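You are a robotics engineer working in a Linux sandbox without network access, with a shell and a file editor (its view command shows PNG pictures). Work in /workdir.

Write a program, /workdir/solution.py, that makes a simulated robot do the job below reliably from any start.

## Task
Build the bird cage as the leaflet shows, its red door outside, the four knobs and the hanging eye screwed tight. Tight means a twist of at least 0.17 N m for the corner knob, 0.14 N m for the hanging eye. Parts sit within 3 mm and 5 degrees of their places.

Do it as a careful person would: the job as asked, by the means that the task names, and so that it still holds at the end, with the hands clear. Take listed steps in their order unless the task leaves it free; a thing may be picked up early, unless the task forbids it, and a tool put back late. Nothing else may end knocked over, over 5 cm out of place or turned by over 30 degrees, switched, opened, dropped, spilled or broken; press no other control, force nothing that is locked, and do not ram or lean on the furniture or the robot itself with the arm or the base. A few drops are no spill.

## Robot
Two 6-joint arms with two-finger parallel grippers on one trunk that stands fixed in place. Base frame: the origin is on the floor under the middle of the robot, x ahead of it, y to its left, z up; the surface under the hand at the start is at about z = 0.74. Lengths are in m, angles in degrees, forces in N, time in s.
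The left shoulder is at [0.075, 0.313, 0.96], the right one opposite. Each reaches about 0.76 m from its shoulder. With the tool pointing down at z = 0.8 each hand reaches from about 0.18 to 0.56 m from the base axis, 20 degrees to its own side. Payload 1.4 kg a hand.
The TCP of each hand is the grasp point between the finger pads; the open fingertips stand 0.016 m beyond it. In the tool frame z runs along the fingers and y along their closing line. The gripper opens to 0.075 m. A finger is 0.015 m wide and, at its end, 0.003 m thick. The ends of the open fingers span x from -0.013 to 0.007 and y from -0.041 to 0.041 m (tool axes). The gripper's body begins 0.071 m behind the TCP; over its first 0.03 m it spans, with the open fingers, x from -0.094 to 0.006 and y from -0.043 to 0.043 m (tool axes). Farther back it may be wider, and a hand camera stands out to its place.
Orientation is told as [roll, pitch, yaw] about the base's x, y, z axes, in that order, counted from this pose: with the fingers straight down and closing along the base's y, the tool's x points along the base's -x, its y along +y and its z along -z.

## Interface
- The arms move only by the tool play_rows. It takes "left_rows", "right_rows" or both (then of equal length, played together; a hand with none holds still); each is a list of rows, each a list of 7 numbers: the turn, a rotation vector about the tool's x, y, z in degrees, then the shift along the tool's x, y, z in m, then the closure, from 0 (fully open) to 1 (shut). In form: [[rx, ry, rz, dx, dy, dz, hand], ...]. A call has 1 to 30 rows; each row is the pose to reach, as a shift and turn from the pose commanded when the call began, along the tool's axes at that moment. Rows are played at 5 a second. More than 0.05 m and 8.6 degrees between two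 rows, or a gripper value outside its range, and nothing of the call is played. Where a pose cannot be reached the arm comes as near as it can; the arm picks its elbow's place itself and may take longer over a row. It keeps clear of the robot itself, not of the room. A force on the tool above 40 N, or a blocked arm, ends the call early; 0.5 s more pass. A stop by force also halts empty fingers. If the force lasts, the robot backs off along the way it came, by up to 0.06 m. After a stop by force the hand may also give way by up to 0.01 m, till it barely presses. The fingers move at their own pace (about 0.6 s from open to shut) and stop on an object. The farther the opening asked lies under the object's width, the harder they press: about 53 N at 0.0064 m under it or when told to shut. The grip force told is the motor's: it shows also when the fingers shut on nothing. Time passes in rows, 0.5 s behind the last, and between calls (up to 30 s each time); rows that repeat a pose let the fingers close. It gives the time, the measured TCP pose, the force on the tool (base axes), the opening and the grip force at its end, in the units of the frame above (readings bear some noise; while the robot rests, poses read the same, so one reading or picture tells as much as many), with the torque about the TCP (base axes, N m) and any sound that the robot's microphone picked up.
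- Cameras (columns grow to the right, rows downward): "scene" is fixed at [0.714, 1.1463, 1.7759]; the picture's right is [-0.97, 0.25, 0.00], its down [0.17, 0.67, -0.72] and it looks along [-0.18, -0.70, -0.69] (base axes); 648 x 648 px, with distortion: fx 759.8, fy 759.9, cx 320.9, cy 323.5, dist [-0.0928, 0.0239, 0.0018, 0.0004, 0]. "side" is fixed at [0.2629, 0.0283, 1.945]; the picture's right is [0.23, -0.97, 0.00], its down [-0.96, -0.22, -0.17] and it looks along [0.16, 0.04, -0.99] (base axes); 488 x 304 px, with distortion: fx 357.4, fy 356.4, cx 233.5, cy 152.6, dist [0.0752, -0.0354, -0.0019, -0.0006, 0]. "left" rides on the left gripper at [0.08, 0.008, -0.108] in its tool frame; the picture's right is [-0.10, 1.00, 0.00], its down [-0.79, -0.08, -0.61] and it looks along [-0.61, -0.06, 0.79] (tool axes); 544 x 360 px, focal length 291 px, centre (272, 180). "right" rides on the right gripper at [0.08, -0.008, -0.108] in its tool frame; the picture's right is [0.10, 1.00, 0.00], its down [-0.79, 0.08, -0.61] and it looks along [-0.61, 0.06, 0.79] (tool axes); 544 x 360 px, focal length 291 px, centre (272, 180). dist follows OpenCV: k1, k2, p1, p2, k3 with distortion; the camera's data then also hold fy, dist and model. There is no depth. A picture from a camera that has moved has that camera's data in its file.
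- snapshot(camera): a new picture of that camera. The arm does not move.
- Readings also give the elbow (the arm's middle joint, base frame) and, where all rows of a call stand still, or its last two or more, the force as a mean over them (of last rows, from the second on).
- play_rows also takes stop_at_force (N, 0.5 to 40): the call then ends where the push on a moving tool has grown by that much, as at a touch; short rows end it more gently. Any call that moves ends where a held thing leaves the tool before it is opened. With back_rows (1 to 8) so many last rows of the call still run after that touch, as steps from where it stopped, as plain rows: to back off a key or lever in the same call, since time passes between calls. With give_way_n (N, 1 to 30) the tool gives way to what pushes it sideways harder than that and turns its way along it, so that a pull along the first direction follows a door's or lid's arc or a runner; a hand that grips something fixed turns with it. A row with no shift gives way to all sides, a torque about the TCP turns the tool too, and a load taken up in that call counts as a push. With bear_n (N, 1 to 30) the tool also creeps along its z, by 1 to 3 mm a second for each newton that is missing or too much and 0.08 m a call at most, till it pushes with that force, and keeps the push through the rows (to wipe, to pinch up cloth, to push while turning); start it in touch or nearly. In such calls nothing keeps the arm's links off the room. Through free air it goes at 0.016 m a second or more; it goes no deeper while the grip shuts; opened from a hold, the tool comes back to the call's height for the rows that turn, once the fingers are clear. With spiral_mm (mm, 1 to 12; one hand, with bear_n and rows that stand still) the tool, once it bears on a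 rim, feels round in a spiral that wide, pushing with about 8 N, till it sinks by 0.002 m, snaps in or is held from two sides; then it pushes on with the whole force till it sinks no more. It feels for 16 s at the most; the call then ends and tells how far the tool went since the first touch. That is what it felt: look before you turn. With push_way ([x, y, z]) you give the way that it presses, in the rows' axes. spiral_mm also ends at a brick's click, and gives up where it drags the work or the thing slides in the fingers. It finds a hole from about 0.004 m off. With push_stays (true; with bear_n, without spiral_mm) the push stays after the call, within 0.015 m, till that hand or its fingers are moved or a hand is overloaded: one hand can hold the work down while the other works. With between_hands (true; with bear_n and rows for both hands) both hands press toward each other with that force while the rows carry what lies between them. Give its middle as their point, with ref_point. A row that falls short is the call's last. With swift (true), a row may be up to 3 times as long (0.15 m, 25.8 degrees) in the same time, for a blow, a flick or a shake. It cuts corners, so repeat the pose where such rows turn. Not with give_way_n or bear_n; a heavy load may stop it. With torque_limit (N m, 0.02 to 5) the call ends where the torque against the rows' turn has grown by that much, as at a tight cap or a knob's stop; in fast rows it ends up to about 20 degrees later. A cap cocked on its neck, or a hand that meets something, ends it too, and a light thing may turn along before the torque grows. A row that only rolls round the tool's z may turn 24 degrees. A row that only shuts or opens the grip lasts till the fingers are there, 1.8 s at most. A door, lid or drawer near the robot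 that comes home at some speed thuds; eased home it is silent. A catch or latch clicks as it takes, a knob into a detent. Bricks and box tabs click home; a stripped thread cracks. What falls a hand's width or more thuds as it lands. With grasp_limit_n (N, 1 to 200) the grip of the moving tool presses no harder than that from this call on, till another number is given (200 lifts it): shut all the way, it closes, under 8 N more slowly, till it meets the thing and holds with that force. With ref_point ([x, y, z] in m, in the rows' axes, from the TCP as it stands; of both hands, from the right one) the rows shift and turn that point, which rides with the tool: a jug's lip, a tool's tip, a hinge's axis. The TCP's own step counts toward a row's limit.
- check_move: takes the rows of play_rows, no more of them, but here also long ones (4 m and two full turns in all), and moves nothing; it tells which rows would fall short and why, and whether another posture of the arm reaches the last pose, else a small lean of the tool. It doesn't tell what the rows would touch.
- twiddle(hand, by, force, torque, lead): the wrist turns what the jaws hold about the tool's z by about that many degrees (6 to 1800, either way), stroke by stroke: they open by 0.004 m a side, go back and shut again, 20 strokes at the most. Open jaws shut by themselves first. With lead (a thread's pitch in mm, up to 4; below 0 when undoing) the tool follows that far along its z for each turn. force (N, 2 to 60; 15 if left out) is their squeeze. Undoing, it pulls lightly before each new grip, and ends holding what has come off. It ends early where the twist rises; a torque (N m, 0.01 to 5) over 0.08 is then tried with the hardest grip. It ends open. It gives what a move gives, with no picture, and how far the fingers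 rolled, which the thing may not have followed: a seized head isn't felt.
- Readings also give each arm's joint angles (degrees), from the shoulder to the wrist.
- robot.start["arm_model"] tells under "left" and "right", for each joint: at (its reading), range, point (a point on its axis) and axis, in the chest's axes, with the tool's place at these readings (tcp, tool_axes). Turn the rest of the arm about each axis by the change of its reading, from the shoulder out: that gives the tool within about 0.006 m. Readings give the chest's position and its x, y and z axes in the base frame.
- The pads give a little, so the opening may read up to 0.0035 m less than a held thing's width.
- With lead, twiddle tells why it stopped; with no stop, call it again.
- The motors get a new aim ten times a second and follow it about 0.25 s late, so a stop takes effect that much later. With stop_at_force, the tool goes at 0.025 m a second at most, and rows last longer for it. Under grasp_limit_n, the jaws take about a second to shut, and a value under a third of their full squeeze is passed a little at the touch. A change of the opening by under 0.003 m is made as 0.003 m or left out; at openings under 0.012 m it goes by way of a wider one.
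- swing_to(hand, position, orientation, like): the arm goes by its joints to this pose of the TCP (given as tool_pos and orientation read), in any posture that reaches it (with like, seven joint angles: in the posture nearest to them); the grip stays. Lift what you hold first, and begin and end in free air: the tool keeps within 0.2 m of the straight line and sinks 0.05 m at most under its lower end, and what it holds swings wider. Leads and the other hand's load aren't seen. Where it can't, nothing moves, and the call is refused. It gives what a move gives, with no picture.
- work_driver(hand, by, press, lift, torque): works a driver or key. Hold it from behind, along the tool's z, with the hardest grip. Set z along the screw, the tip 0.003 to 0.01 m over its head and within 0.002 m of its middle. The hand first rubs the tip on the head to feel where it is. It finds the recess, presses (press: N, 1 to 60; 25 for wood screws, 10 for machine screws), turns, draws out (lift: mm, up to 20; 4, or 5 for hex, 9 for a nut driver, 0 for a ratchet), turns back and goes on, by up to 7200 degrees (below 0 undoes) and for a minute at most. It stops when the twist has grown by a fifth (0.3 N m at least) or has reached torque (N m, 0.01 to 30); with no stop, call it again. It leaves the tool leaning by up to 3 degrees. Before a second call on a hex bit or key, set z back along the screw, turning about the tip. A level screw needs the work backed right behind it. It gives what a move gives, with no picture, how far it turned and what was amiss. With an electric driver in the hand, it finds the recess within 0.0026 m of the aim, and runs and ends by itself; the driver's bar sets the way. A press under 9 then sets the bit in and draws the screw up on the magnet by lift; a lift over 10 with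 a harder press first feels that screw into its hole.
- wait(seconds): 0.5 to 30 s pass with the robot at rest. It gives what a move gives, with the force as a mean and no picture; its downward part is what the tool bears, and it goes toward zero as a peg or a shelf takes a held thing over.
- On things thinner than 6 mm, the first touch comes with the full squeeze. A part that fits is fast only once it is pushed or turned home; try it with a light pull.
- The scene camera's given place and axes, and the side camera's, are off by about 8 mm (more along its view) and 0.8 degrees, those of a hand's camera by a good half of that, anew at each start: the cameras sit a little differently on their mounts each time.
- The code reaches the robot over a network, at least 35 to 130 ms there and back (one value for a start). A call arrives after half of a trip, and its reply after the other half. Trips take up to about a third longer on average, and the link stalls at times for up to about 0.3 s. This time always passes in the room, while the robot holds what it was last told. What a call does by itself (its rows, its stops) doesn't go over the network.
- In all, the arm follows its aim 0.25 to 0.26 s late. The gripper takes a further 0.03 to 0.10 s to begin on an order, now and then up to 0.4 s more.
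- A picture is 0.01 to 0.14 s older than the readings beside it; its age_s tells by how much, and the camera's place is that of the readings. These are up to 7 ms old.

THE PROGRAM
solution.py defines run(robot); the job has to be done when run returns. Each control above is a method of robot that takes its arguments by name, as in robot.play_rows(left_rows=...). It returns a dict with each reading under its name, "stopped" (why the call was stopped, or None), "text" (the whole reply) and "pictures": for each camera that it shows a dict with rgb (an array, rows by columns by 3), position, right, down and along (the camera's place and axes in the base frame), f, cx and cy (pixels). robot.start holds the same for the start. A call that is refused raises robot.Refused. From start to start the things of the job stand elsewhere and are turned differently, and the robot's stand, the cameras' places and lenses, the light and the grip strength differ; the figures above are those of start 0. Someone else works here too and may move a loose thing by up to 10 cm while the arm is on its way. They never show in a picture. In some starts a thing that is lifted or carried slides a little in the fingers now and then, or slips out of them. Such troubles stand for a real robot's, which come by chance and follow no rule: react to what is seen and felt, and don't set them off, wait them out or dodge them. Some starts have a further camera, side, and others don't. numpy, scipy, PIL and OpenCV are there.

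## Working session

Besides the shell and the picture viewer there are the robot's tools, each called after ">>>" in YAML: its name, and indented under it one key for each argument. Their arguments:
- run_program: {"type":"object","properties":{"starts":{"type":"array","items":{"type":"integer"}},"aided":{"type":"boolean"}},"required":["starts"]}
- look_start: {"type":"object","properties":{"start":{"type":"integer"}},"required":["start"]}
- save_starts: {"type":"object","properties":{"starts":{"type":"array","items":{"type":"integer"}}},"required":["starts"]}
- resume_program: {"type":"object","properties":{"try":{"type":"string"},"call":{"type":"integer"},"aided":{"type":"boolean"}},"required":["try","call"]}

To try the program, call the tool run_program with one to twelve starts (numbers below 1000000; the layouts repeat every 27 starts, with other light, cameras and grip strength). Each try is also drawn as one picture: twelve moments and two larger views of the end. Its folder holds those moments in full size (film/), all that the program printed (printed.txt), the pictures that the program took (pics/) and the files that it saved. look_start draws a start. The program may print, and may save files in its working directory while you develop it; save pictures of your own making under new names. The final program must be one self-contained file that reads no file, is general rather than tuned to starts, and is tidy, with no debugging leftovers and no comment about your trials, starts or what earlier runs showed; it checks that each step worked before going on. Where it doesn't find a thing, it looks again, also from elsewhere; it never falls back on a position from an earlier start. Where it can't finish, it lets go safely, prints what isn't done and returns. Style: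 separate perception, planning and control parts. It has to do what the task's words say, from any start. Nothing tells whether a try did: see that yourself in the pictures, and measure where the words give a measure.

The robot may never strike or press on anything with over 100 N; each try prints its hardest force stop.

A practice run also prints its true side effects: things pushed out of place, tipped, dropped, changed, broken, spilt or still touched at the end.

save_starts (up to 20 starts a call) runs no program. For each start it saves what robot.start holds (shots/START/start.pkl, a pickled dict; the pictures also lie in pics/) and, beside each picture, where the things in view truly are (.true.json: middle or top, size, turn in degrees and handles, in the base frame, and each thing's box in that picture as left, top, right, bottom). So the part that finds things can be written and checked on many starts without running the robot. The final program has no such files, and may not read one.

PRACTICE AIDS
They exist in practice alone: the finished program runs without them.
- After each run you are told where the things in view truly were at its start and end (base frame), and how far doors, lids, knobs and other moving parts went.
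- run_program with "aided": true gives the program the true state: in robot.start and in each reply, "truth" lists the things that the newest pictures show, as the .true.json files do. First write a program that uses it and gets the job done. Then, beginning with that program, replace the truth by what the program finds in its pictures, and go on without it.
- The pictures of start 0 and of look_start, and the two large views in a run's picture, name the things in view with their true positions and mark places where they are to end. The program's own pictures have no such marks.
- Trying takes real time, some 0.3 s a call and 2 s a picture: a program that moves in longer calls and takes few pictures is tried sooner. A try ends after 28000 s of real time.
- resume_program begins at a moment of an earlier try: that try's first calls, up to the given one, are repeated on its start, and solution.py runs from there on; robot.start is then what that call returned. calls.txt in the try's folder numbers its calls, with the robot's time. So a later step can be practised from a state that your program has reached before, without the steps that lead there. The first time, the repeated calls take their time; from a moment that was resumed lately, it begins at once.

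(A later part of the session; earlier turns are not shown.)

```bash
cd /workdir/dev; cat ../src/g_find.py; sed -n 1,200p ../src/a_geom.py | grep -A1 "^def " | grep -v "^--" | cut -c1-130
```

```text
# ---------------------------------------------------------------------------- perception: finding things

def likeness(tones, material):
    """The probability density of tones under a material."""
    x, y = unit(TONES[material, 1:] - GREY)
    scaled = (tones - TONES[material]) @ (np.array([(1, 0, 0), (0, x, -y), (0, y, x)]) / TONE_SPREADS[material])
    return np.exp(-0.5 * (scaled ** 2).sum(-1)) / (15.7 * TONE_SPREADS[material].prod())


class Chart:
    """How much better each material explains each pixel than the things that are known do."""

    def __init__(self, picture, into, things):
        self.picture, self.into = picture, into
        self.placed = [(thing.kind.shape, into @ thing.pose()) for thing in things]
        shown, self.depth = np.zeros_like(picture.sight, np.uint8), np.full_like(picture.sight, 9)
        if things:
            shown, self.depth = Tracer(picture, self.placed).render()
        tones = tone(picture.smooth)
        v, u = np.mgrid[:picture.height:4, :picture.width:4].reshape(2, -1)
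        ahead = (np.abs(self.hits(u, v, TABLE_Z)[:, :2] - (0.6, 0)) < (0.25, 0.45)).all(1)
        bare = (shown[v, u] == TABLE) | ahead & (shown[v, u] == UNKNOWN)
        cast, sample = np.zeros(3), tones[v, u][bare & (picture.sight[v, u] > 50)]
        for _ in range(4):
            weights = likeness(sample - cast, TABLE)
            cast = weights @ (sample - TONES[TABLE]) * (0.4, 0.7, 0.7) / (weights.sum() + 2000)
        tones -= cast
        expected = 0
        for material in np.unique(shown):
            expected = np.maximum(expected, likeness(tones, material) * cv2.dilate(np.uint8(shown == material), np.ones((3, 3))))
        self.gain = np.array([np.float16(np.log((likeness(tones, material) + 0.4) / (expected + 0.4))) for material in range(len(TONES))])
        self.gain[:, (shown == PAPER) | (picture.sight < 50)] = 0

    def hits(self, u, v, height):
        """Where the rays of pixels meet a level plane."""
        camera = inv(self.into)
        rays = self.picture.rays(np.column_stack([u, v])) @ camera[:3, :3].T
        return camera[:3, 3] + rays * ((height - camera[2, 3]) / np.minimum(rays[:, 2], -0.05))[:, None]

    def shows(self, middle, radius):
        """Whether the picture shows some of a ball."""
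        points = apply(self.into, middle + CORNERS * radius / 2)
        return self.picture.shows(self.picture.project(points), points[:, 2]).any()

    def score(self, kind, poses, count):
        """How well each of the poses explains the picture's colours."""
        chosen = np.linspace(0, len(kind.points) - 1, count).astype(int)
        poses = self.into @ poses
        turn = poses[:, :3, :3].transpose(0, 2, 1)
        points = kind.points[chosen] @ turn + poses[:, None, :3, 3]
        depth = np.maximum(points[..., 2], 0.03)
        area = np.maximum(-(kind.normals[chosen] @ turn * points).sum(2), 0) / depth ** 3
        u, v = np.rint(self.picture.project(points)).astype(int).transpose(2, 0, 1)
        inside = (u >= 0) & (v >= 0) & (u < self.picture.width) & (v < self.picture.height)
        u, v = u * inside, v * inside
        gain = self.gain[kind.materials[chosen], v, u] * (inside & (depth < self.depth[v, u] + 0.01))
        pixels = area.sum(1) * kind.area * len(kind.points) / count * self.picture.f ** 2
        return (gain * area).sum(1) / (area.sum(1) + 1e-9) * np.log1p(pixels / 100) / 3

    def support(self, kind, T, rng):
        """The best support that the picture's edges give to a pose near T, weighted by their number, and that pose."""
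        if not self.shows(apply(T, kind.middle), kind.radius):
            return 0.0, T
        slip, tip = 2 + 60 * kind.radius, 0.5 if kind.radius > 0.05 else 5
        carry = twice(self.into[:3, :3]) @ lever(-T[:3, :3] @ kind.middle)
        reach = np.clip(2.5 * slip * MM * self.picture.f / np.linalg.norm(apply(self.into @ T, kind.middle)), 5, 30)
        guess, evidence = fit_body(lambda U: Marks(self.picture, self.placed + [(kind.shape, U)], [len(self.placed)]),
                                   self.into @ T, carry @ spread((slip, slip, 2), (tip, tip, 8)) @ carry.T, reach, rng)
        if evidence is None:
            return 0.0, T
        return (evidence.support - SUPPORTED) * math.log1p(evidence.count / 20), inv(self.into) @ nudge(guess, evidence.move)


class Finder:
    """Searches pictures for things that lie at unknown places."""

    def __init__(self, world):
        self.world, self.rng = world, world.rng

    def charts(self, pictures):
        return [Chart(picture, inv(picture.place if picture.name in HANDS else picture.camera.pose()), self.world.known())
                for picture in pictures]

    def align(self, picture):
        """Learns roughly, from the colours in a hand's picture, how its camera stands to the things."""
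        world, gain = self.world, np.clip(Chart(picture, inv(picture.place), []).gain, -1, 1.5)
        materials, depths = Tracer(picture, world.placed(picture, world.known())).render()
        v, u = np.nonzero((materials != UNKNOWN) & (picture.sight > 50))
        odds = np.where(materials[v, u] == TABLE, 0.2, 1.0)
        if (odds == 1).sum() < 1500:
            return
        v, u = np.stack([v, u])[:, self.rng.choice(len(u), 900, p=odds / odds.sum())]
        materials, points = materials[v, u], picture.rays(np.column_stack([u, v])) * depths[v, u, None]
        T, slopes = world.things["table"].seen_from(picture.camera)
        expected, moves = slopes @ world.belief.cov @ slopes.T, np.zeros((1, 6))
        for size in (1.3, 0.6, 0.35, 0.2, 0.1):
            jitter = size * self.rng.multivariate_normal(np.zeros(6), expected, 500)
            moves = np.vstack([moves, moves[self.rng.integers(len(moves), size=500)] + jitter])
            pixels = picture.project(points + moves[:, None, :3] + np.cross(moves[:, None, 3:], points - T[:3, 3]))
            shown = picture.shows(pixels.reshape(-1, 2), 50).reshape(len(moves), -1)
            u, v = np.rint(pixels).astype(int).transpose(2, 0, 1) * shown
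            scores = np.where(shown, gain[materials, v, u], 0.6).mean(1, dtype=float)
            moves = moves[np.argsort((moves @ np.linalg.inv(expected) * moves).sum(1) - 200 * scores)[:12]]
        points = points[materials != TABLE]
        rates = np.vstack([lever(point - T[:3, 3])[:2] * picture.f / point[2] for point in points])
        sharpness = rates.T @ rates / len(points) / 4 ** 2
        log("   align", mm(moves[0]), scores.max().round(2))
        world.belief.learn(slopes, sharpness, sharpness @ moves.mean(0))

    def ground(self, points, kind):
        """The height of the table, of the rack or of the base under points; long things lie on the base's rails."""
        height = np.full(points.shape[:-1], TABLE_Z)
        for name, top in (("rack", 0.008), ("base", 0.0234 if kind.radius > 0.06 else 0.015)):
            thing = self.world.things[name]
            if thing.known and kind.radius < 0.13:
                shape = thing.kind.shape
                height[(np.abs(apply(inv(thing.pose()), points) - shape.centre[0]) < shape.half[0])[..., :2].all(-1)] += top
        return height

    def lay(self, kind, rests, places):
        """Poses of a kind at rest, from rows of x, y and yaw."""
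        poses = np.tile(np.eye(4), (len(places), 1, 1))
        poses[:, :3, :3], poses[:, :2, 3] = turns(2, places[:, 2]), places[:, :2]
        poses[:, 2, 3] = self.ground(poses[:, :3, 3], kind)
        return poses @ np.array(kind.rests)[rests]

    def guesses(self, kind, chart, count):
        """Rests and places that put a point of the kind on a pixel of that point's colour."""
        material = np.bincount(kind.materials, (kind.normals[:, 2] > 0.5) + 0.3).argmax()
        odds = np.maximum(chart.gain[material].ravel().astype(float) - 0.7, 0) ** 2 + 1e-9
        v, u = np.divmod(self.rng.choice(len(odds), count, p=odds / odds.sum()), chart.picture.width)
        rests, yaw = self.rng.integers(len(kind.rests), size=count), self.rng.uniform(-math.pi, math.pi, count)
        rest = np.array(kind.rests)[rests]
        spot = kind.points[self.rng.choice(np.flatnonzero(kind.materials == material), count)]
        spot = np.einsum("nij,nj->ni", turns(2, yaw), np.einsum("nij,nj->ni", rest[:, :3, :3], spot) + rest[:, :3, 3])
        return rests, np.column_stack([(chart.hits(u, v, TABLE_Z + spot[:, 2]) - spot)[:, :2], yaw])

    def search(self, kind, charts, allowed, around=None):
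        """The likeliest resting poses of a kind with their scores: one at each of several places, or several around one."""
        def score(rests, places, count):
            poses = self.lay(kind, rests, places)
            return sum(chart.score(kind, poses, count) for chart in charts) - 99.0 * ~allowed(places)

        if around is None:
            rests, places = map(np.concatenate, zip(*(self.guesses(kind, chart, 16000 // len(charts)) for chart in charts)))
        else:
            rests = self.rng.integers(len(kind.rests), size=1500)
            places = np.column_stack([self.rng.normal(around[:2], kind.radius / 5, (1500, 2)), self.rng.uniform(-math.pi, math.pi, 1500)])
        chosen = self.rng.permutation(np.flatnonzero(allowed(places)))[:5000]
        rests, places, found = rests[chosen], places[chosen], []
        scores = score(rests, places, 60)
        while len(found) < 6 and scores.max(initial=-99) > -50:
            best = scores.argmax()
            rest, cloud = rests[best], places[best:best + 1]
            for size in (0.2, 0.12, 0.07, 0.04, 0.025):
                jitter = self.rng.normal(size=(120, 3)) * size * (kind.radius, kind.radius, 1.6)
                cloud = np.vstack([cloud, cloud[self.rng.integers(len(cloud), size=120)] + jitter])
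                merits = score(np.full(len(cloud), rest), cloud, 240)
                cloud = cloud[np.argsort(-merits)[:8]]
            T = self.lay(kind, [rest], cloud[:1])[0]
            supports, fitted = zip(*(chart.support(kind, T, self.rng) for chart in charts))
            U = fitted[np.argmax(supports)]
            cloud[0] = (*apply(U, kind.middle)[:2], cloud[0, 2] + gap(U, T)[5])
            found.append((merits.max() + 4 * sum(supports), self.lay(kind, [rest], cloud[:1])[0]))
            period = 2 * math.pi / len(kind.twins) if kind.rests[rest][2, 2] > 0.99 else 2 * math.pi
            for centre in (places[best], cloud[0]):
                scores[np.linalg.norm(places[:, :2] - centre[:2], axis=1) < min(kind.radius, 0.05) if around is None else
                       (rests == rest) & (np.abs(wrap(places[:, 2] - centre[2], period)) < 35 * DEG)] = -99
        return sorted(found, key=lambda pair: -pair[0])

    def on_table(self, places):
        """Whether places are on the table, and not under the leaflet, whose drawings look like the parts."""
        table, leaflet = self.world.things["table"], self.world.things["leaflet"]
        if not table.known:
            return (places[:, 0] > 0.2) & (places[:, 0] < 0.95) & (np.abs(places[:, 1]) < 0.8)
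        x, y, _ = apply(inv(leaflet.pose()), places * (1, 1, 0)).T
        covered = leaflet.known & (x > -0.008) & (np.abs(y) < leaflet.kind.shape.hi[1] + 0.06)
        return (np.abs(apply(inv(table.pose()), places * (1, 1, 0))) < table.kind.shape.hi)[:, :2].all(1) & ~covered

    def best(self, thing, charts, near=None, within=0.15, askew=math.pi, looks=None):
        """The best score and pose for a thing on the table, clear of the others of its size."""
        others = [one.middle()[:2] for one in self.world.known() if one is not thing and one.parent is self.world.room
                  and 0.6 < one.kind.radius / thing.kind.radius < 1.6 and one.kind.radius < 0.05]

        def allowed(places):
            ok = self.on_table(places) & (np.abs(wrap(places[:, 2])) <= askew)
            for middle in others:
                ok &= np.linalg.norm(places[:, :2] - middle, axis=1) > 0.018
            return ok if near is None else ok & (np.linalg.norm(places[:, :2] - near[:2], axis=1) < within)

        kind = looks or thing.kind
        found = self.search(kind, charts, allowed)
        for score, T in found[:2]:
            middle = apply(T, kind.middle)
            showing = [chart for chart in charts if chart.shows(middle, kind.radius)]
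            found += self.search(kind, showing, allowed, middle) if showing and score > 0.4 * found[0][0] else []
        found = [(score, T) for score, T in found if self.has_room(thing, T)]
        for T in filter(lambda T: allowed(T[None, :3, 3] * (1, 1, 0))[0], self.berths(thing)):
            found.append((sum(chart.score(thing.kind, T[None], 240)[0] + 4 * chart.support(thing.kind, T, self.rng)[0] for chart in charts), T))
        return max(found, key=lambda pair: pair[0], default=(-math.inf, None))

    def has_room(self, thing, T):
        """Whether a thing at the pose T would not lie deep inside another part."""
        points = apply(T, thing.kind.points[::5])
        return all(np.mean(one.kind.shape.distance(apply(inv(one.pose()), points)) < -0.002) < 0.03
                   for one in self.world.known() if one.kind.pinches and thing not in one.line())

    def berths(self, thing):
        """The empty places that a thing may have fallen into: in the rack, in the cage and where it was picked up."""
        things, kind = self.world.things, thing.name.split()[0]
        rack, target = things["rack"], things["doorway" if kind == "door" else "base"]
        poses = [rack.pose() @ local for name, local in SLOTS.items() if rack.known and name.split()[0] == kind]
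        if thing.grasp:
            poses += [thing.source] + [target.pose() @ pose(WAYS[kind].thread * EZ) @ seat for seat in SEATS[kind]]
        others = [one.pose()[:3, 3] for one in self.world.all(kind) if one.known]
        return [T for T in poses if all(np.linalg.norm(T[:3, 3] - place) > 0.015 for place in others)]

    def settle(self, thing, T):
        """Notes that a thing has been found at about the pose T."""
        small = thing.kind.radius < 0.05
        thing.reset(self.world.room, thing.kind.nearest_twin(T, thing.pose()), spread((0, 0, 0.1), 0.05))
        raised = self.ground(T[None, :3, 3], thing.kind)[0] > TABLE_Z
        thing.loosen(spread((4, 4, 1.5), (5, 5, 12)) if small else spread((12, 12, 3 * raised), (2 * raised, 2 * raised, 3)), thing.kind.middle)
        thing.known, thing.misses = True, 0

    def find(self, things, pictures, least=1.0, **where):
        """Finds lost things in pictures, the plainest first; gives those that it does not find."""
        lost = list(things)
        for thing in lost:
            thing.known = False
        while lost:
            charts, found = self.charts(pictures), []
            firsts = {thing.kind: thing for thing in reversed(lost)}.values()
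            for (score, T), thing in sorted(((self.best(thing, charts, **where), thing) for thing in firsts), key=lambda one: -one[0][0]):
                if score > least and all(np.linalg.norm(apply(T, thing.kind.middle) - one.middle())
                                         > min(one.kind.radius, thing.kind.radius) for one in found):
                    self.settle(thing, T)
                    log("   score", thing.name, round(score, 1), (thing.middle() * 1000).round(), round(tilt_of(T) / DEG))
                    found.append(thing)
            if not found:
                break
            lost, charts = [thing for thing in lost if thing not in found], None
        return lost
def unit(v):
    return np.asarray(v, float) / (np.linalg.norm(v) + 1e-12)
def rot_x(a):
    c, s = math.cos(a), math.sin(a)
def rot_y(a):
    c, s = math.cos(a), math.sin(a)
def rot_z(a):
    c, s = math.cos(a), math.sin(a)
def skew(v):
    return np.array([[0, -v[2], v[1]], [v[2], 0, -v[0]], [-v[1], v[0], 0]])
def rot(vector):
    return cv2.Rodrigues(np.asarray(vector, float).reshape(3, 1))[0]
def rotvec(R):
    w = 0.5 * np.array([R[2, 1] - R[1, 2], R[0, 2] - R[2, 0], R[1, 0] - R[0, 1]])
def pose(p=(0, 0, 0), R=None):
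    T = np.eye(4)
def flat_pose(x, y, yaw, z=TABLE_Z):
    return pose((x, y, z), rot_z(yaw))
def inv(T):
    return pose(-T[:3, :3].T @ T[:3, 3], T[:3, :3].T)
def apply(T, points):
    return np.asarray(points, float) @ T[:3, :3].T + T[:3, 3]
def shifted(T, offset):
    """The pose moved by an offset given in the outer frame."""
def turned(T, R, about):
    """The pose turned by R about a point, both given in the outer frame."""
def nudge(T, d):
    """The pose changed by d: a shift and a turn about its own origin, in the outer frame."""
def gap(T, U):
    """The d for which nudge(U, d) is T."""
def lever(arm):
    """Carries a small shift and turn to a point that lies an arm's length away."""
def twice(R):
    """Turns the shift and the turn of a small motion alike."""
def spread(shift, turn):
    """The covariance of a pose, from its deviations in mm and in degrees."""
def yaw_of(T):
    return math.atan2(T[1, 0], T[0, 0])
def tilt_of(T):
    return math.acos(np.clip(T[2, 2], -1, 1))
def wrap(a, period=2 * math.pi):
    return (a + period / 2) % period - period / 2
def align(a, b):
    """The least turn that takes direction a to direction b."""
```

```bash
cd /workdir; wc -l src/*.py; ls runs | tail -20; tail -3 tmp/mem.txt
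```

```text
   138 src/a_geom.py
   142 src/b_shape.py
   138 src/c_arm.py
   337 src/d_see.py
   263 src/e_kit.py
   422 src/f_world.py
   245 src/g_find.py
   559 src/h_plan.py
   199 src/i_ctrl.py
   356 src/j_job.py
   206 src/k_fit.py
   147 src/l_job.py
  3152 total
040_start56
040_start65
040_start68
040_start69
040_start71
040_start74
040_start78
040_start79
040_start80
040_start85
040_start88
041_start105
041_start106
041_start107
041_start54
041_start85
041_start92
041_start95
041_start96
042_start108
02:24:29 354 3629 0.00
02:24:59 342 3642 0.00
02:25:29 342 3642 0.00
```

```bash
cd /workdir; cat src/j_job.py
```

```text
# ---------------------------------------------------------------------------- control: finding and handling the parts

def home(arm):
    return arm.inverse(pose((0.29, 0.06 + 0.33 * arm.side, 1.11), tool_axes(45 * DEG, -15 * DEG * arm.side)))


class Worker:
    """Looks at, picks up, passes on and sets down the parts."""

    def __init__(self, robot):
        self.world = World()
        self.rig, self.planner, self.finder = Rig(robot, self.world), Planner(self.world), Finder(self.world)
        self.things, self.tools = self.world.things, self.world.tools
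        self.fixed, self.engaged = [name for name in robot.start["pictures"] if name not in HANDS], set()

    def jostle(self, size=0.4):
        """Allows for the cage's having been pushed by about so many millimetres."""
        self.things["base"].loosen(spread((size, size, 0), (0, 0, 0.6 * size)))

    def look(self, camera, only=None):
        """Takes a picture and fits to it what is known; where little fits even with the arm at rest, arm and cage are put in doubt."""
        for at_rest in (False, True):
            picture, saved = self.rig.snapshot(camera), self.world.belief.save()
            if camera in HANDS and self.tools[camera].doubt() > 1.0 * DEG:
                self.finder.align(picture)
            picture.supports = self.world.observe(picture, only)
            standing = [thing for thing in picture.supports if thing.line()[-1].parent is self.world.room]
            if camera not in HANDS or len(standing) < 3 or np.median([picture.supports[thing] for thing in standing]) > 0.25:
                break
            log("   poor", at_rest, len(standing), round(np.mean([picture.supports[thing] for thing in standing]), 2))
            if at_rest:
                self.world.retry(picture, standing, lambda: (self.tools[camera].strain(0.8 * DEG, 0.6 * DEG), self.jostle(6)))
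            else:
                self.world.belief.restore(saved)
                self.rig.rest()
        if max(picture.supports.values(), default=0) > PLAIN:
            for thing in standing:
                thing.misses = thing.misses + 1 if picture.supports[thing] < SUPPORTED / 2.5 else 0
        return picture

    def go(self, hand, goal):
        """Moves an arm to joint angles by a free path, sending the other arm home if it is in the way."""
        idle = other(hand)
        self.make_room(hand, self.tools[hand].arm.forward(goal[None]))
        corners = self.planner.path(hand, goal)
        if corners is None and idle not in self.engaged and not self.at_home(idle):
            away = self.planner.path(idle, home(self.tools[idle].arm))
            if away is not None:
                self.rig.travel(idle, away)
        corners = self.planner.path(hand, goal) if corners is None else corners
        if corners is None:
            raise Trouble(f"the {hand} arm finds no free path")
        self.rig.travel(hand, corners)

    def at_home(self, hand):
        return travel(self.tools[hand].joints(), home(self.tools[hand].arm)) < 0.02

    def go_home(self, hand):
        if not self.at_home(hand):
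            self.go(hand, home(self.tools[hand].arm))

    def make_room(self, hand, poses):
        """Sends the other arm home if it is free and near where this one has to go."""
        tool, idle = self.tools[hand], self.tools[other(hand)]
        centres, radii = idle.arm.body(idle.joints(), idle.opening)
        q, near = tool.arm.inverse(np.array(poses)), Space([], centres[0], radii)
        if idle.hand not in self.engaged and near.clearance(tool.arm, q, tool.opening, self.planner.load(hand), own=False).min() < 0.035:
            self.go_home(idle.hand)

    def peer(self, hand, points, wanted):
        """Takes the picture by a hand that shows most of what is wanted of some points, if there is one that shows enough."""
        space, options = self.planner.space(arm=other(hand)), []
        for target in self.world.rng.choice(points, 8, p=wanted / wanted.sum()):
            steep = [view for view in zip(*self.planner.views(hand, target, (0.2, 0.38), space, 500)) if view[1][2, 2] < -0.55]
            options += [(wanted @ self.world.plainness(self.world.imagine(hand, *view), points), view[0]) for view in steep[:24:3]]
        for gain, q in sorted(options, key=lambda option: -option[0])[:4]:
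            corners = self.planner.path(hand, q) if gain > 2.5 else None
            if corners is not None:
                self.rig.travel(hand, corners)
                return self.look(hand)
        return None

    def calibrate(self, hand):
        """Has a hand look at the large parts until it is known how its arm is off."""
        large = [thing for thing in self.world.known() if thing.kind.pinches and thing.kind.radius > 0.06]
        points = np.vstack([np.zeros((0, 3))] + [apply(thing.pose(), thing.kind.points[::50]) for thing in large])
        points = points[(points[:, 1] * self.tools[hand].arm.side > -0.2) & (points[:, 2] < TABLE_Z + 0.06)]
        for _ in range(3):
            if len(points) and self.tools[hand].doubt() > 0.8 * DEG:
                self.peer(hand, points, np.ones(len(points)))

    def tour(self, near=np.zeros(3), within=9.0):
        """Has the free hands take pictures of the table, or of a part of it, until they have shown its spots about twice."""
        spots = itertools.product(np.arange(-0.33, 0.2, 0.045), np.arange(-0.58, 0.6, 0.045), [0.018])
        points, pictures = apply(self.things["table"].pose(), list(spots)), []
        wanted = 1e-6 + (np.linalg.norm(points[:, :2] - near[:2], axis=1) < within) * np.where(points[:, 0] < 0.7, 1.0, 0.3)
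        for hand in [hand for hand in HANDS if not self.world.held(hand)]:
            self.calibrate(hand)
            own, before = points[:, 1] * self.tools[hand].arm.side > -0.15, len(pictures)
            while len(pictures) < before + 7 and (picture := self.peer(hand, points[own], wanted[own])):
                pictures.append(picture)
                wanted *= 1 - 0.75 * self.world.plainness(picture, points)
            self.go_home(hand)
        return pictures

    def survey(self, start):
        """Finds the furniture and the parts, and learns on them how the arms and the cameras are off."""
        for hand in HANDS:
            self.world.sight_fingers(hand, start["pictures"][hand])
            self.rig.anchor(hand)
        for hand in HANDS:
            self.go_home(hand)
        pictures = [self.rig.snapshot(name) for name in self.fixed]
        rack, table = self.things["rack"], self.things["table"]
        if self.finder.find([rack], pictures, 2.0, looks=FULL_RACK):
            raise Trouble("the rack is not to be seen")
        for name, local in SLOTS.items():
            self.things[name].reset(rack, local, spread((0.5, 0.5, 0.1), (0.3, 0.3, 0.5 if "perch" not in name else 5)))
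            self.things[name].known = True
        table.reset(rack, TABLE_FROM_RACK, spread((1.5, 1.5, 0.1), (0.02, 0.02, 0.1)))
        table.known = True
        for picture in pictures:
            self.world.observe(picture)
        big = [self.things[name] for name in ("leaflet", "base", "roof", "tray")]
        for _ in range(2):
            lost = [thing for thing in big if not thing.known]
            self.finder.find([thing for thing in lost if thing.kind.pinches], pictures, 3.0)
            self.finder.find([thing for thing in lost if not thing.kind.pinches], pictures, 3.0,
                             near=apply(table.pose(), (0.2, 0, 0)), askew=25 * DEG)
            for picture in pictures[:len(self.fixed)]:
                self.world.observe(picture, lost)
            self.planner.surveyed = all(thing.known for thing in big)
            pictures += self.tour() if len(pictures) == len(self.fixed) else []
        for kinds in (("cup", "door"), ("knob",), ("eye",)):
            self.finder.find([thing for kind in kinds for thing in self.world.all(kind)], pictures, 2.0)
        for thing in self.things.values():
            if not thing.known:
                self.seek(thing)
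        self.planner.surveyed = True

    def confirm(self, hand, thing):
        """Looks at a thing, which someone may have moved, and gives it up as lost if it is nowhere near."""
        if thing.parent is not self.world.room:
            self.look(hand)
            return
        thing.loosen(spread((2.5, 2.5, 0), (0, 0, 1.5)), thing.kind.middle)
        picture, near, looks = self.look(hand), thing.middle(), self.world.assembly(thing)
        for widen in (lambda: thing.loosen(spread((8, 8, 1), (2, 2, 12)), thing.kind.middle),
                      lambda: self.finder.find([thing], [picture], 2.0, near=near, within=0.11, looks=looks)):
            if picture.supports.get(thing, 1) < PLAIN:
                self.world.retry(picture, self.world.family(thing), widen)
        if picture.supports.get(thing, 1) < 1.3 * SUPPORTED:
            self.world.lose(thing)
            raise Trouble(f"the {thing.name} is not where it was")

    def seek(self, thing):
        """Searches for a thing that has been moved or has fallen, round its last place and then all over the table."""
        near, looks = thing.middle(), self.world.assembly(thing)
        self.world.lose(thing)
        for within, by_hand in [(0.15, False)] * (thing.name == "base") + [(0.15, True), (9.0, True), (9.0, True)]:
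            pictures = (self.tour(near, within) if by_hand else []) + [self.look(name) for name in self.fixed]
            if not self.finder.find([thing], pictures, 2 + 15 * thing.kind.radius, near=near, within=within, looks=looks):
                break
        else:
            raise Trouble(f"the {thing.name} is not to be seen")
        log("found", thing.name, thing.middle() * 1000, near * 1000, round(tilt_of(thing.pose()) / DEG))

    def withdraw(self, hand):
        """Takes a hand out of a tight place: up with what it holds, else by the freest way."""
        tool, thing = self.tools[hand], self.world.held(hand)
        if thing and thing.grasp.fills(tool.opening):
            return self.rig.glide(hand, shifted(tool.pose(), self.planner.site(thing, thing.pose(), 0.0).lift * EZ))
        if thing:
            self.world.lose(thing)
        self.engaged.discard(hand)
        self.rig.open(hand, max(tool.opening, self.rig.asked[hand]))
        space, T = self.planner.space(arm=other(hand)), tool.pose()
        if space.clearance(tool.arm, tool.joints(), tool.opening)[0] < MARGIN:
            ends = [T] + [shifted(backed(T, back), up * EZ) for back, up in ((0.04, 0), (0.03, 0.03), (0, 0.04))]
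            gaps = [np.nan_to_num(space.clearance(tool.arm, tool.arm.inverse(line(T, end, 8)), tool.opening), nan=-1.0) for end in ends]
            self.rig.glide(hand, ends[np.argmax([row.mean() + 3 * row.min() for row in gaps])])

    def recover(self):
        """Takes both hands out of where they are, the empty ones first and home."""
        for hand in sorted(HANDS, key=lambda hand: bool(self.world.held(hand))):
            with contextlib.suppress(Trouble):
                self.withdraw(hand)
                if hand not in self.engaged:
                    self.go_home(hand)
        if self.things["base"].known:
            self.jostle(4)
            self.look("scene", self.world.family(self.things["base"]))

    def catch_up(self, needed):
        """Seeks the loose things that pictures have failed to show, and the cage and a needed thing if they are lost."""
        for thing in self.things.values():
            if thing.known and thing.misses > 1 and thing.parent is self.world.room and thing.kind.pinches:
                with contextlib.suppress(Trouble):
                    self.seek(thing)
        for thing in (self.things["base"], needed):
            if not thing.known:
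                self.seek(thing)

    def persist(self, step, thing, *args, tries=10):
        """Carries out a step with a thing, starting it afresh after each trouble."""
        for tries_left in reversed(range(tries)):
            try:
                self.catch_up(thing)
                step(thing, *args)
                checkpoint(self, thing.name)
                return
            except Trouble as trouble:
                log("TROUBLE", trouble)
                self.recover()
                if not tries_left:
                    raise
                if isinstance(trouble, NoWay) and step != self.put_aside and thing.name != "base":
                    with contextlib.suppress(Trouble):
                        self.dislodge(thing)

    def approach(self, thing, hand, place, opening):
        """Takes the open fingers by sight to a tool pose, which is a function of what is seen of a thing."""
        tool, trim, planned = self.tools[hand], np.zeros(6), place()
        self.make_room(hand, [planned, shifted(planned, 0.1 * EZ)])
        self.rig.open(hand, opening)
        self.go(hand, tool.arm.inverse(backed(planned, STANDOFF)))
        for back in (0.024, 0):
            self.confirm(hand, thing)
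            move, q = gap(place(), planned), tool.arm.inverse(line(tool.pose(), place(), 4)[1:])
            if (np.linalg.norm(move[:3]) > 0.016 or np.linalg.norm(move[3:]) > 20 * DEG
                    or not self.planner.space([thing]).clearance(tool.arm, q, opening).min() > -0.002):
                raise Trouble(f"the {thing.name} is not as it was thought to be")
            self.rig.glide(hand, backed(place(), back), trim=trim)
            trim += 0.7 * self.rig.miss(hand, backed(place(), back))
        if np.linalg.norm(gap(tool.pose(), place())[:3]) > 0.007:
            raise Trouble(f"the {hand} hand does not get to the {thing.name}")
        self.engaged.add(hand)

    def pick(self, thing, hold):
        """Goes to a thing and shuts a hand on it."""
        hand, grasp = hold
        self.approach(thing, hand, lambda: thing.pose() @ grasp.tool, grasp.opening)
        at = mm(gap(inv(grasp.tool) @ inv(thing.pose()) @ self.tools[hand].pose(), np.eye(4)))  # dev
        opening = self.rig.shut(hand, grasp.force)
        log("at", at, round((opening - grasp.width) * 1000, 1))
        if grasp.flat is None and opening > grasp.width / 2:
            opening = grasp.width = self.rig.shut(hand, grasp.force)
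        if not grasp.fills(opening):
            self.rig.open(hand, grasp.opening)
            if not isinstance(thing.parent, Tool):
                self.world.lose(thing)
            raise Trouble(f"the {hand} hand missed the {thing.name}")
        self.world.grip(thing, hold)

    def regard(self, camera, thing):
        """Looks at a held thing, and seeks it more widely if it does not show where it is thought to be."""
        picture = self.look(camera)
        for size in (3, 9):
            if picture.supports.get(thing, 1) < 0.8 * PLAIN:
                self.world.retry(picture, [thing], lambda: (thing.parent.strain(0.7 * DEG), thing.loosen(
                    spread((size, 0.5, size), (3, 1.5 * size, 3)), thing.grasp.centre)))
        log("   ", camera, round(picture.supports.get(thing, -1), 2), tru(self, thing))
        return picture.supports

    def check_hold(self, thing):
        """Looks how a thing now sits in the fingers."""
        hand = thing.parent.hand
        if not thing.grasp.fills(self.tools[hand].opening):
            raise Trouble(f"the {thing.name} slipped out")
        before = thing.local  # dev
        thing.loosen(spread((0.7, 0.1, 0.7), (0.3, 1.5, 0.3) if thing.grasp.flat else 1.5), thing.grasp.centre)
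        self.regard(hand, thing)
        log("hold", mm(gap(thing.local, before)))

    def let_go(self, hand, opening):
        self.rig.open(hand, opening)
        self.engaged.discard(hand)
        self.tools[hand].strain(0.2 * DEG)
        self.rig.glide(hand, backed(self.tools[hand].pose(), STANDOFF), 0.02)

    def carry(self, thing, site):
        """Takes a held thing over a site by a free path, and checks that the way down is free as it then sits in the fingers."""
        tool, top = thing.parent, shifted(site.pose, site.lift * EZ + site.aside)
        self.go(tool.hand, tool.arm.inverse(top @ inv(thing.local)))
        self.check_hold(thing)
        q = tool.arm.inverse(line(shifted(site.pose, site.lift * EZ), site.pose, 5) @ inv(thing.local))
        if not self.planner.space([thing]).clearance(tool.arm, q, tool.opening).min() > -0.003:
            raise Trouble(f"the {thing.name} has turned in the fingers")

    def set_down(self, thing, site):
        """Lowers a held thing onto the table or the rack and leaves it there."""
        hand, rough = thing.parent.hand, 1 if site.kind == "table" else 15
        self.rig.glide(hand, shifted(site.pose, -0.0015 * EZ) @ inv(thing.local))
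        thing.attach(self.world.room)
        if site.rest is None:
            thing.loosen(spread((1.5, 1.5, 3), 3), thing.grasp.centre)
            self.world.expect(thing, self.world.room, site.pose, spread((50, 50, 0.1 * rough), (0.07 * rough, 0.07 * rough, 30)))
        else:
            thing.reset(self.world.room, site.rest, spread((3, 3, 0.1), (0.1, 0.1, 8)))
        self.let_go(hand, thing.grasp.opening)
        self.confirm(hand, thing)

    def bring(self, thing, goals, liking=0.0, **terms):
        """Brings a thing to one of the goal sites, or over it if it is a seat, changing the hold as needed; gives that site."""
        for hold, site in self.planner.route(thing, goals, liking, **terms):
            if not isinstance(thing.parent, Tool):
                lift = self.planner.site(thing, thing.pose()).lift
                self.pick(thing, hold)
                self.rig.glide(hold.hand, shifted(self.tools[hold.hand].pose(), lift * EZ))
                self.check_hold(thing)
            elif thing.parent.hand != hold.hand:
                giver, opening = thing.parent.hand, thing.grasp.opening
                self.pick(thing, hold)
                self.let_go(giver, opening)
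                self.go_home(giver)
            self.carry(thing, site)
            if site.kind in ("table", "rack"):
                self.set_down(thing, site)
        return site

    def put_aside(self, thing):
        """Sets a thing down nearby where the cage leaves it in reach: on its foot if it has one, or at the worst as it lies."""
        lying = ([rest @ twin for rest in thing.kind.rests for twin in thing.kind.twins] if isinstance(thing.parent, Tool)
                 else [thing.kind.resting(thing.pose()[:3, :3])])
        for rests, rough, most in ((thing.kind.stands, None, 18), (lying, self.planner.rough_grasps, math.inf),
                                   (thing.kind.stands, None, math.inf)):
            sites = self.planner.resting_sites(thing, rests if thing.parent is not self.things["rack"] else [])
            sites.sort(key=lambda site: np.linalg.norm(site.pose[:2, 3] - thing.middle()[:2]) + 0.8 * abs(site.pose[0, 3] - 0.38))
            sites = list(itertools.islice((site for site in sites[:120] if self.planner.in_reach(thing, site.pose)), 30)) * 4
            with contextlib.suppress(NoWay):
                if sites:
                    goals = sites if rough else [self.planner.leaning(thing, site) for site in sites]
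                    return self.bring(thing, goals, np.array([2 * tilt_of(site.pose) for site in sites]), makeshifts=rough, most=most)
        raise NoWay(f"there is no way to set the {thing.name} aside")

    def rake(self, thing):
        """Slides a small thing that no hand can take, with the shut fingers, to where it may be taken."""
        (hand, grasp), shift, end = self.planner.shove(thing)
        start = thing.pose()  # dev
        self.approach(thing, hand, lambda: thing.pose() @ grasp.tool, 0.0)
        way = [shifted(thing.pose() @ grasp.tool, step) for step in (0 * EZ, shift, 0.9 * shift + 0.03 * EZ)]
        self.rig.move(hand, np.vstack([self.rig.line(hand, a, b, 0.006) for a, b in zip(way, way[1:])]))
        thing.local = end
        self.let_go(hand, FULL_OPENING / 2)
        self.confirm(hand, thing)
        log("raked", mm(gap(end, start)), mm(gap(thing.pose(), start)))

    def dislodge(self, thing):
        """Gets a thing that has no way to its place to lie elsewhere."""
        try:
            self.persist(self.put_aside, thing, tries=1)
        except NoWay:
            if thing.parent is self.world.room and thing.kind.radius < 0.06:
                self.persist(self.rake, thing, tries=1)
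```

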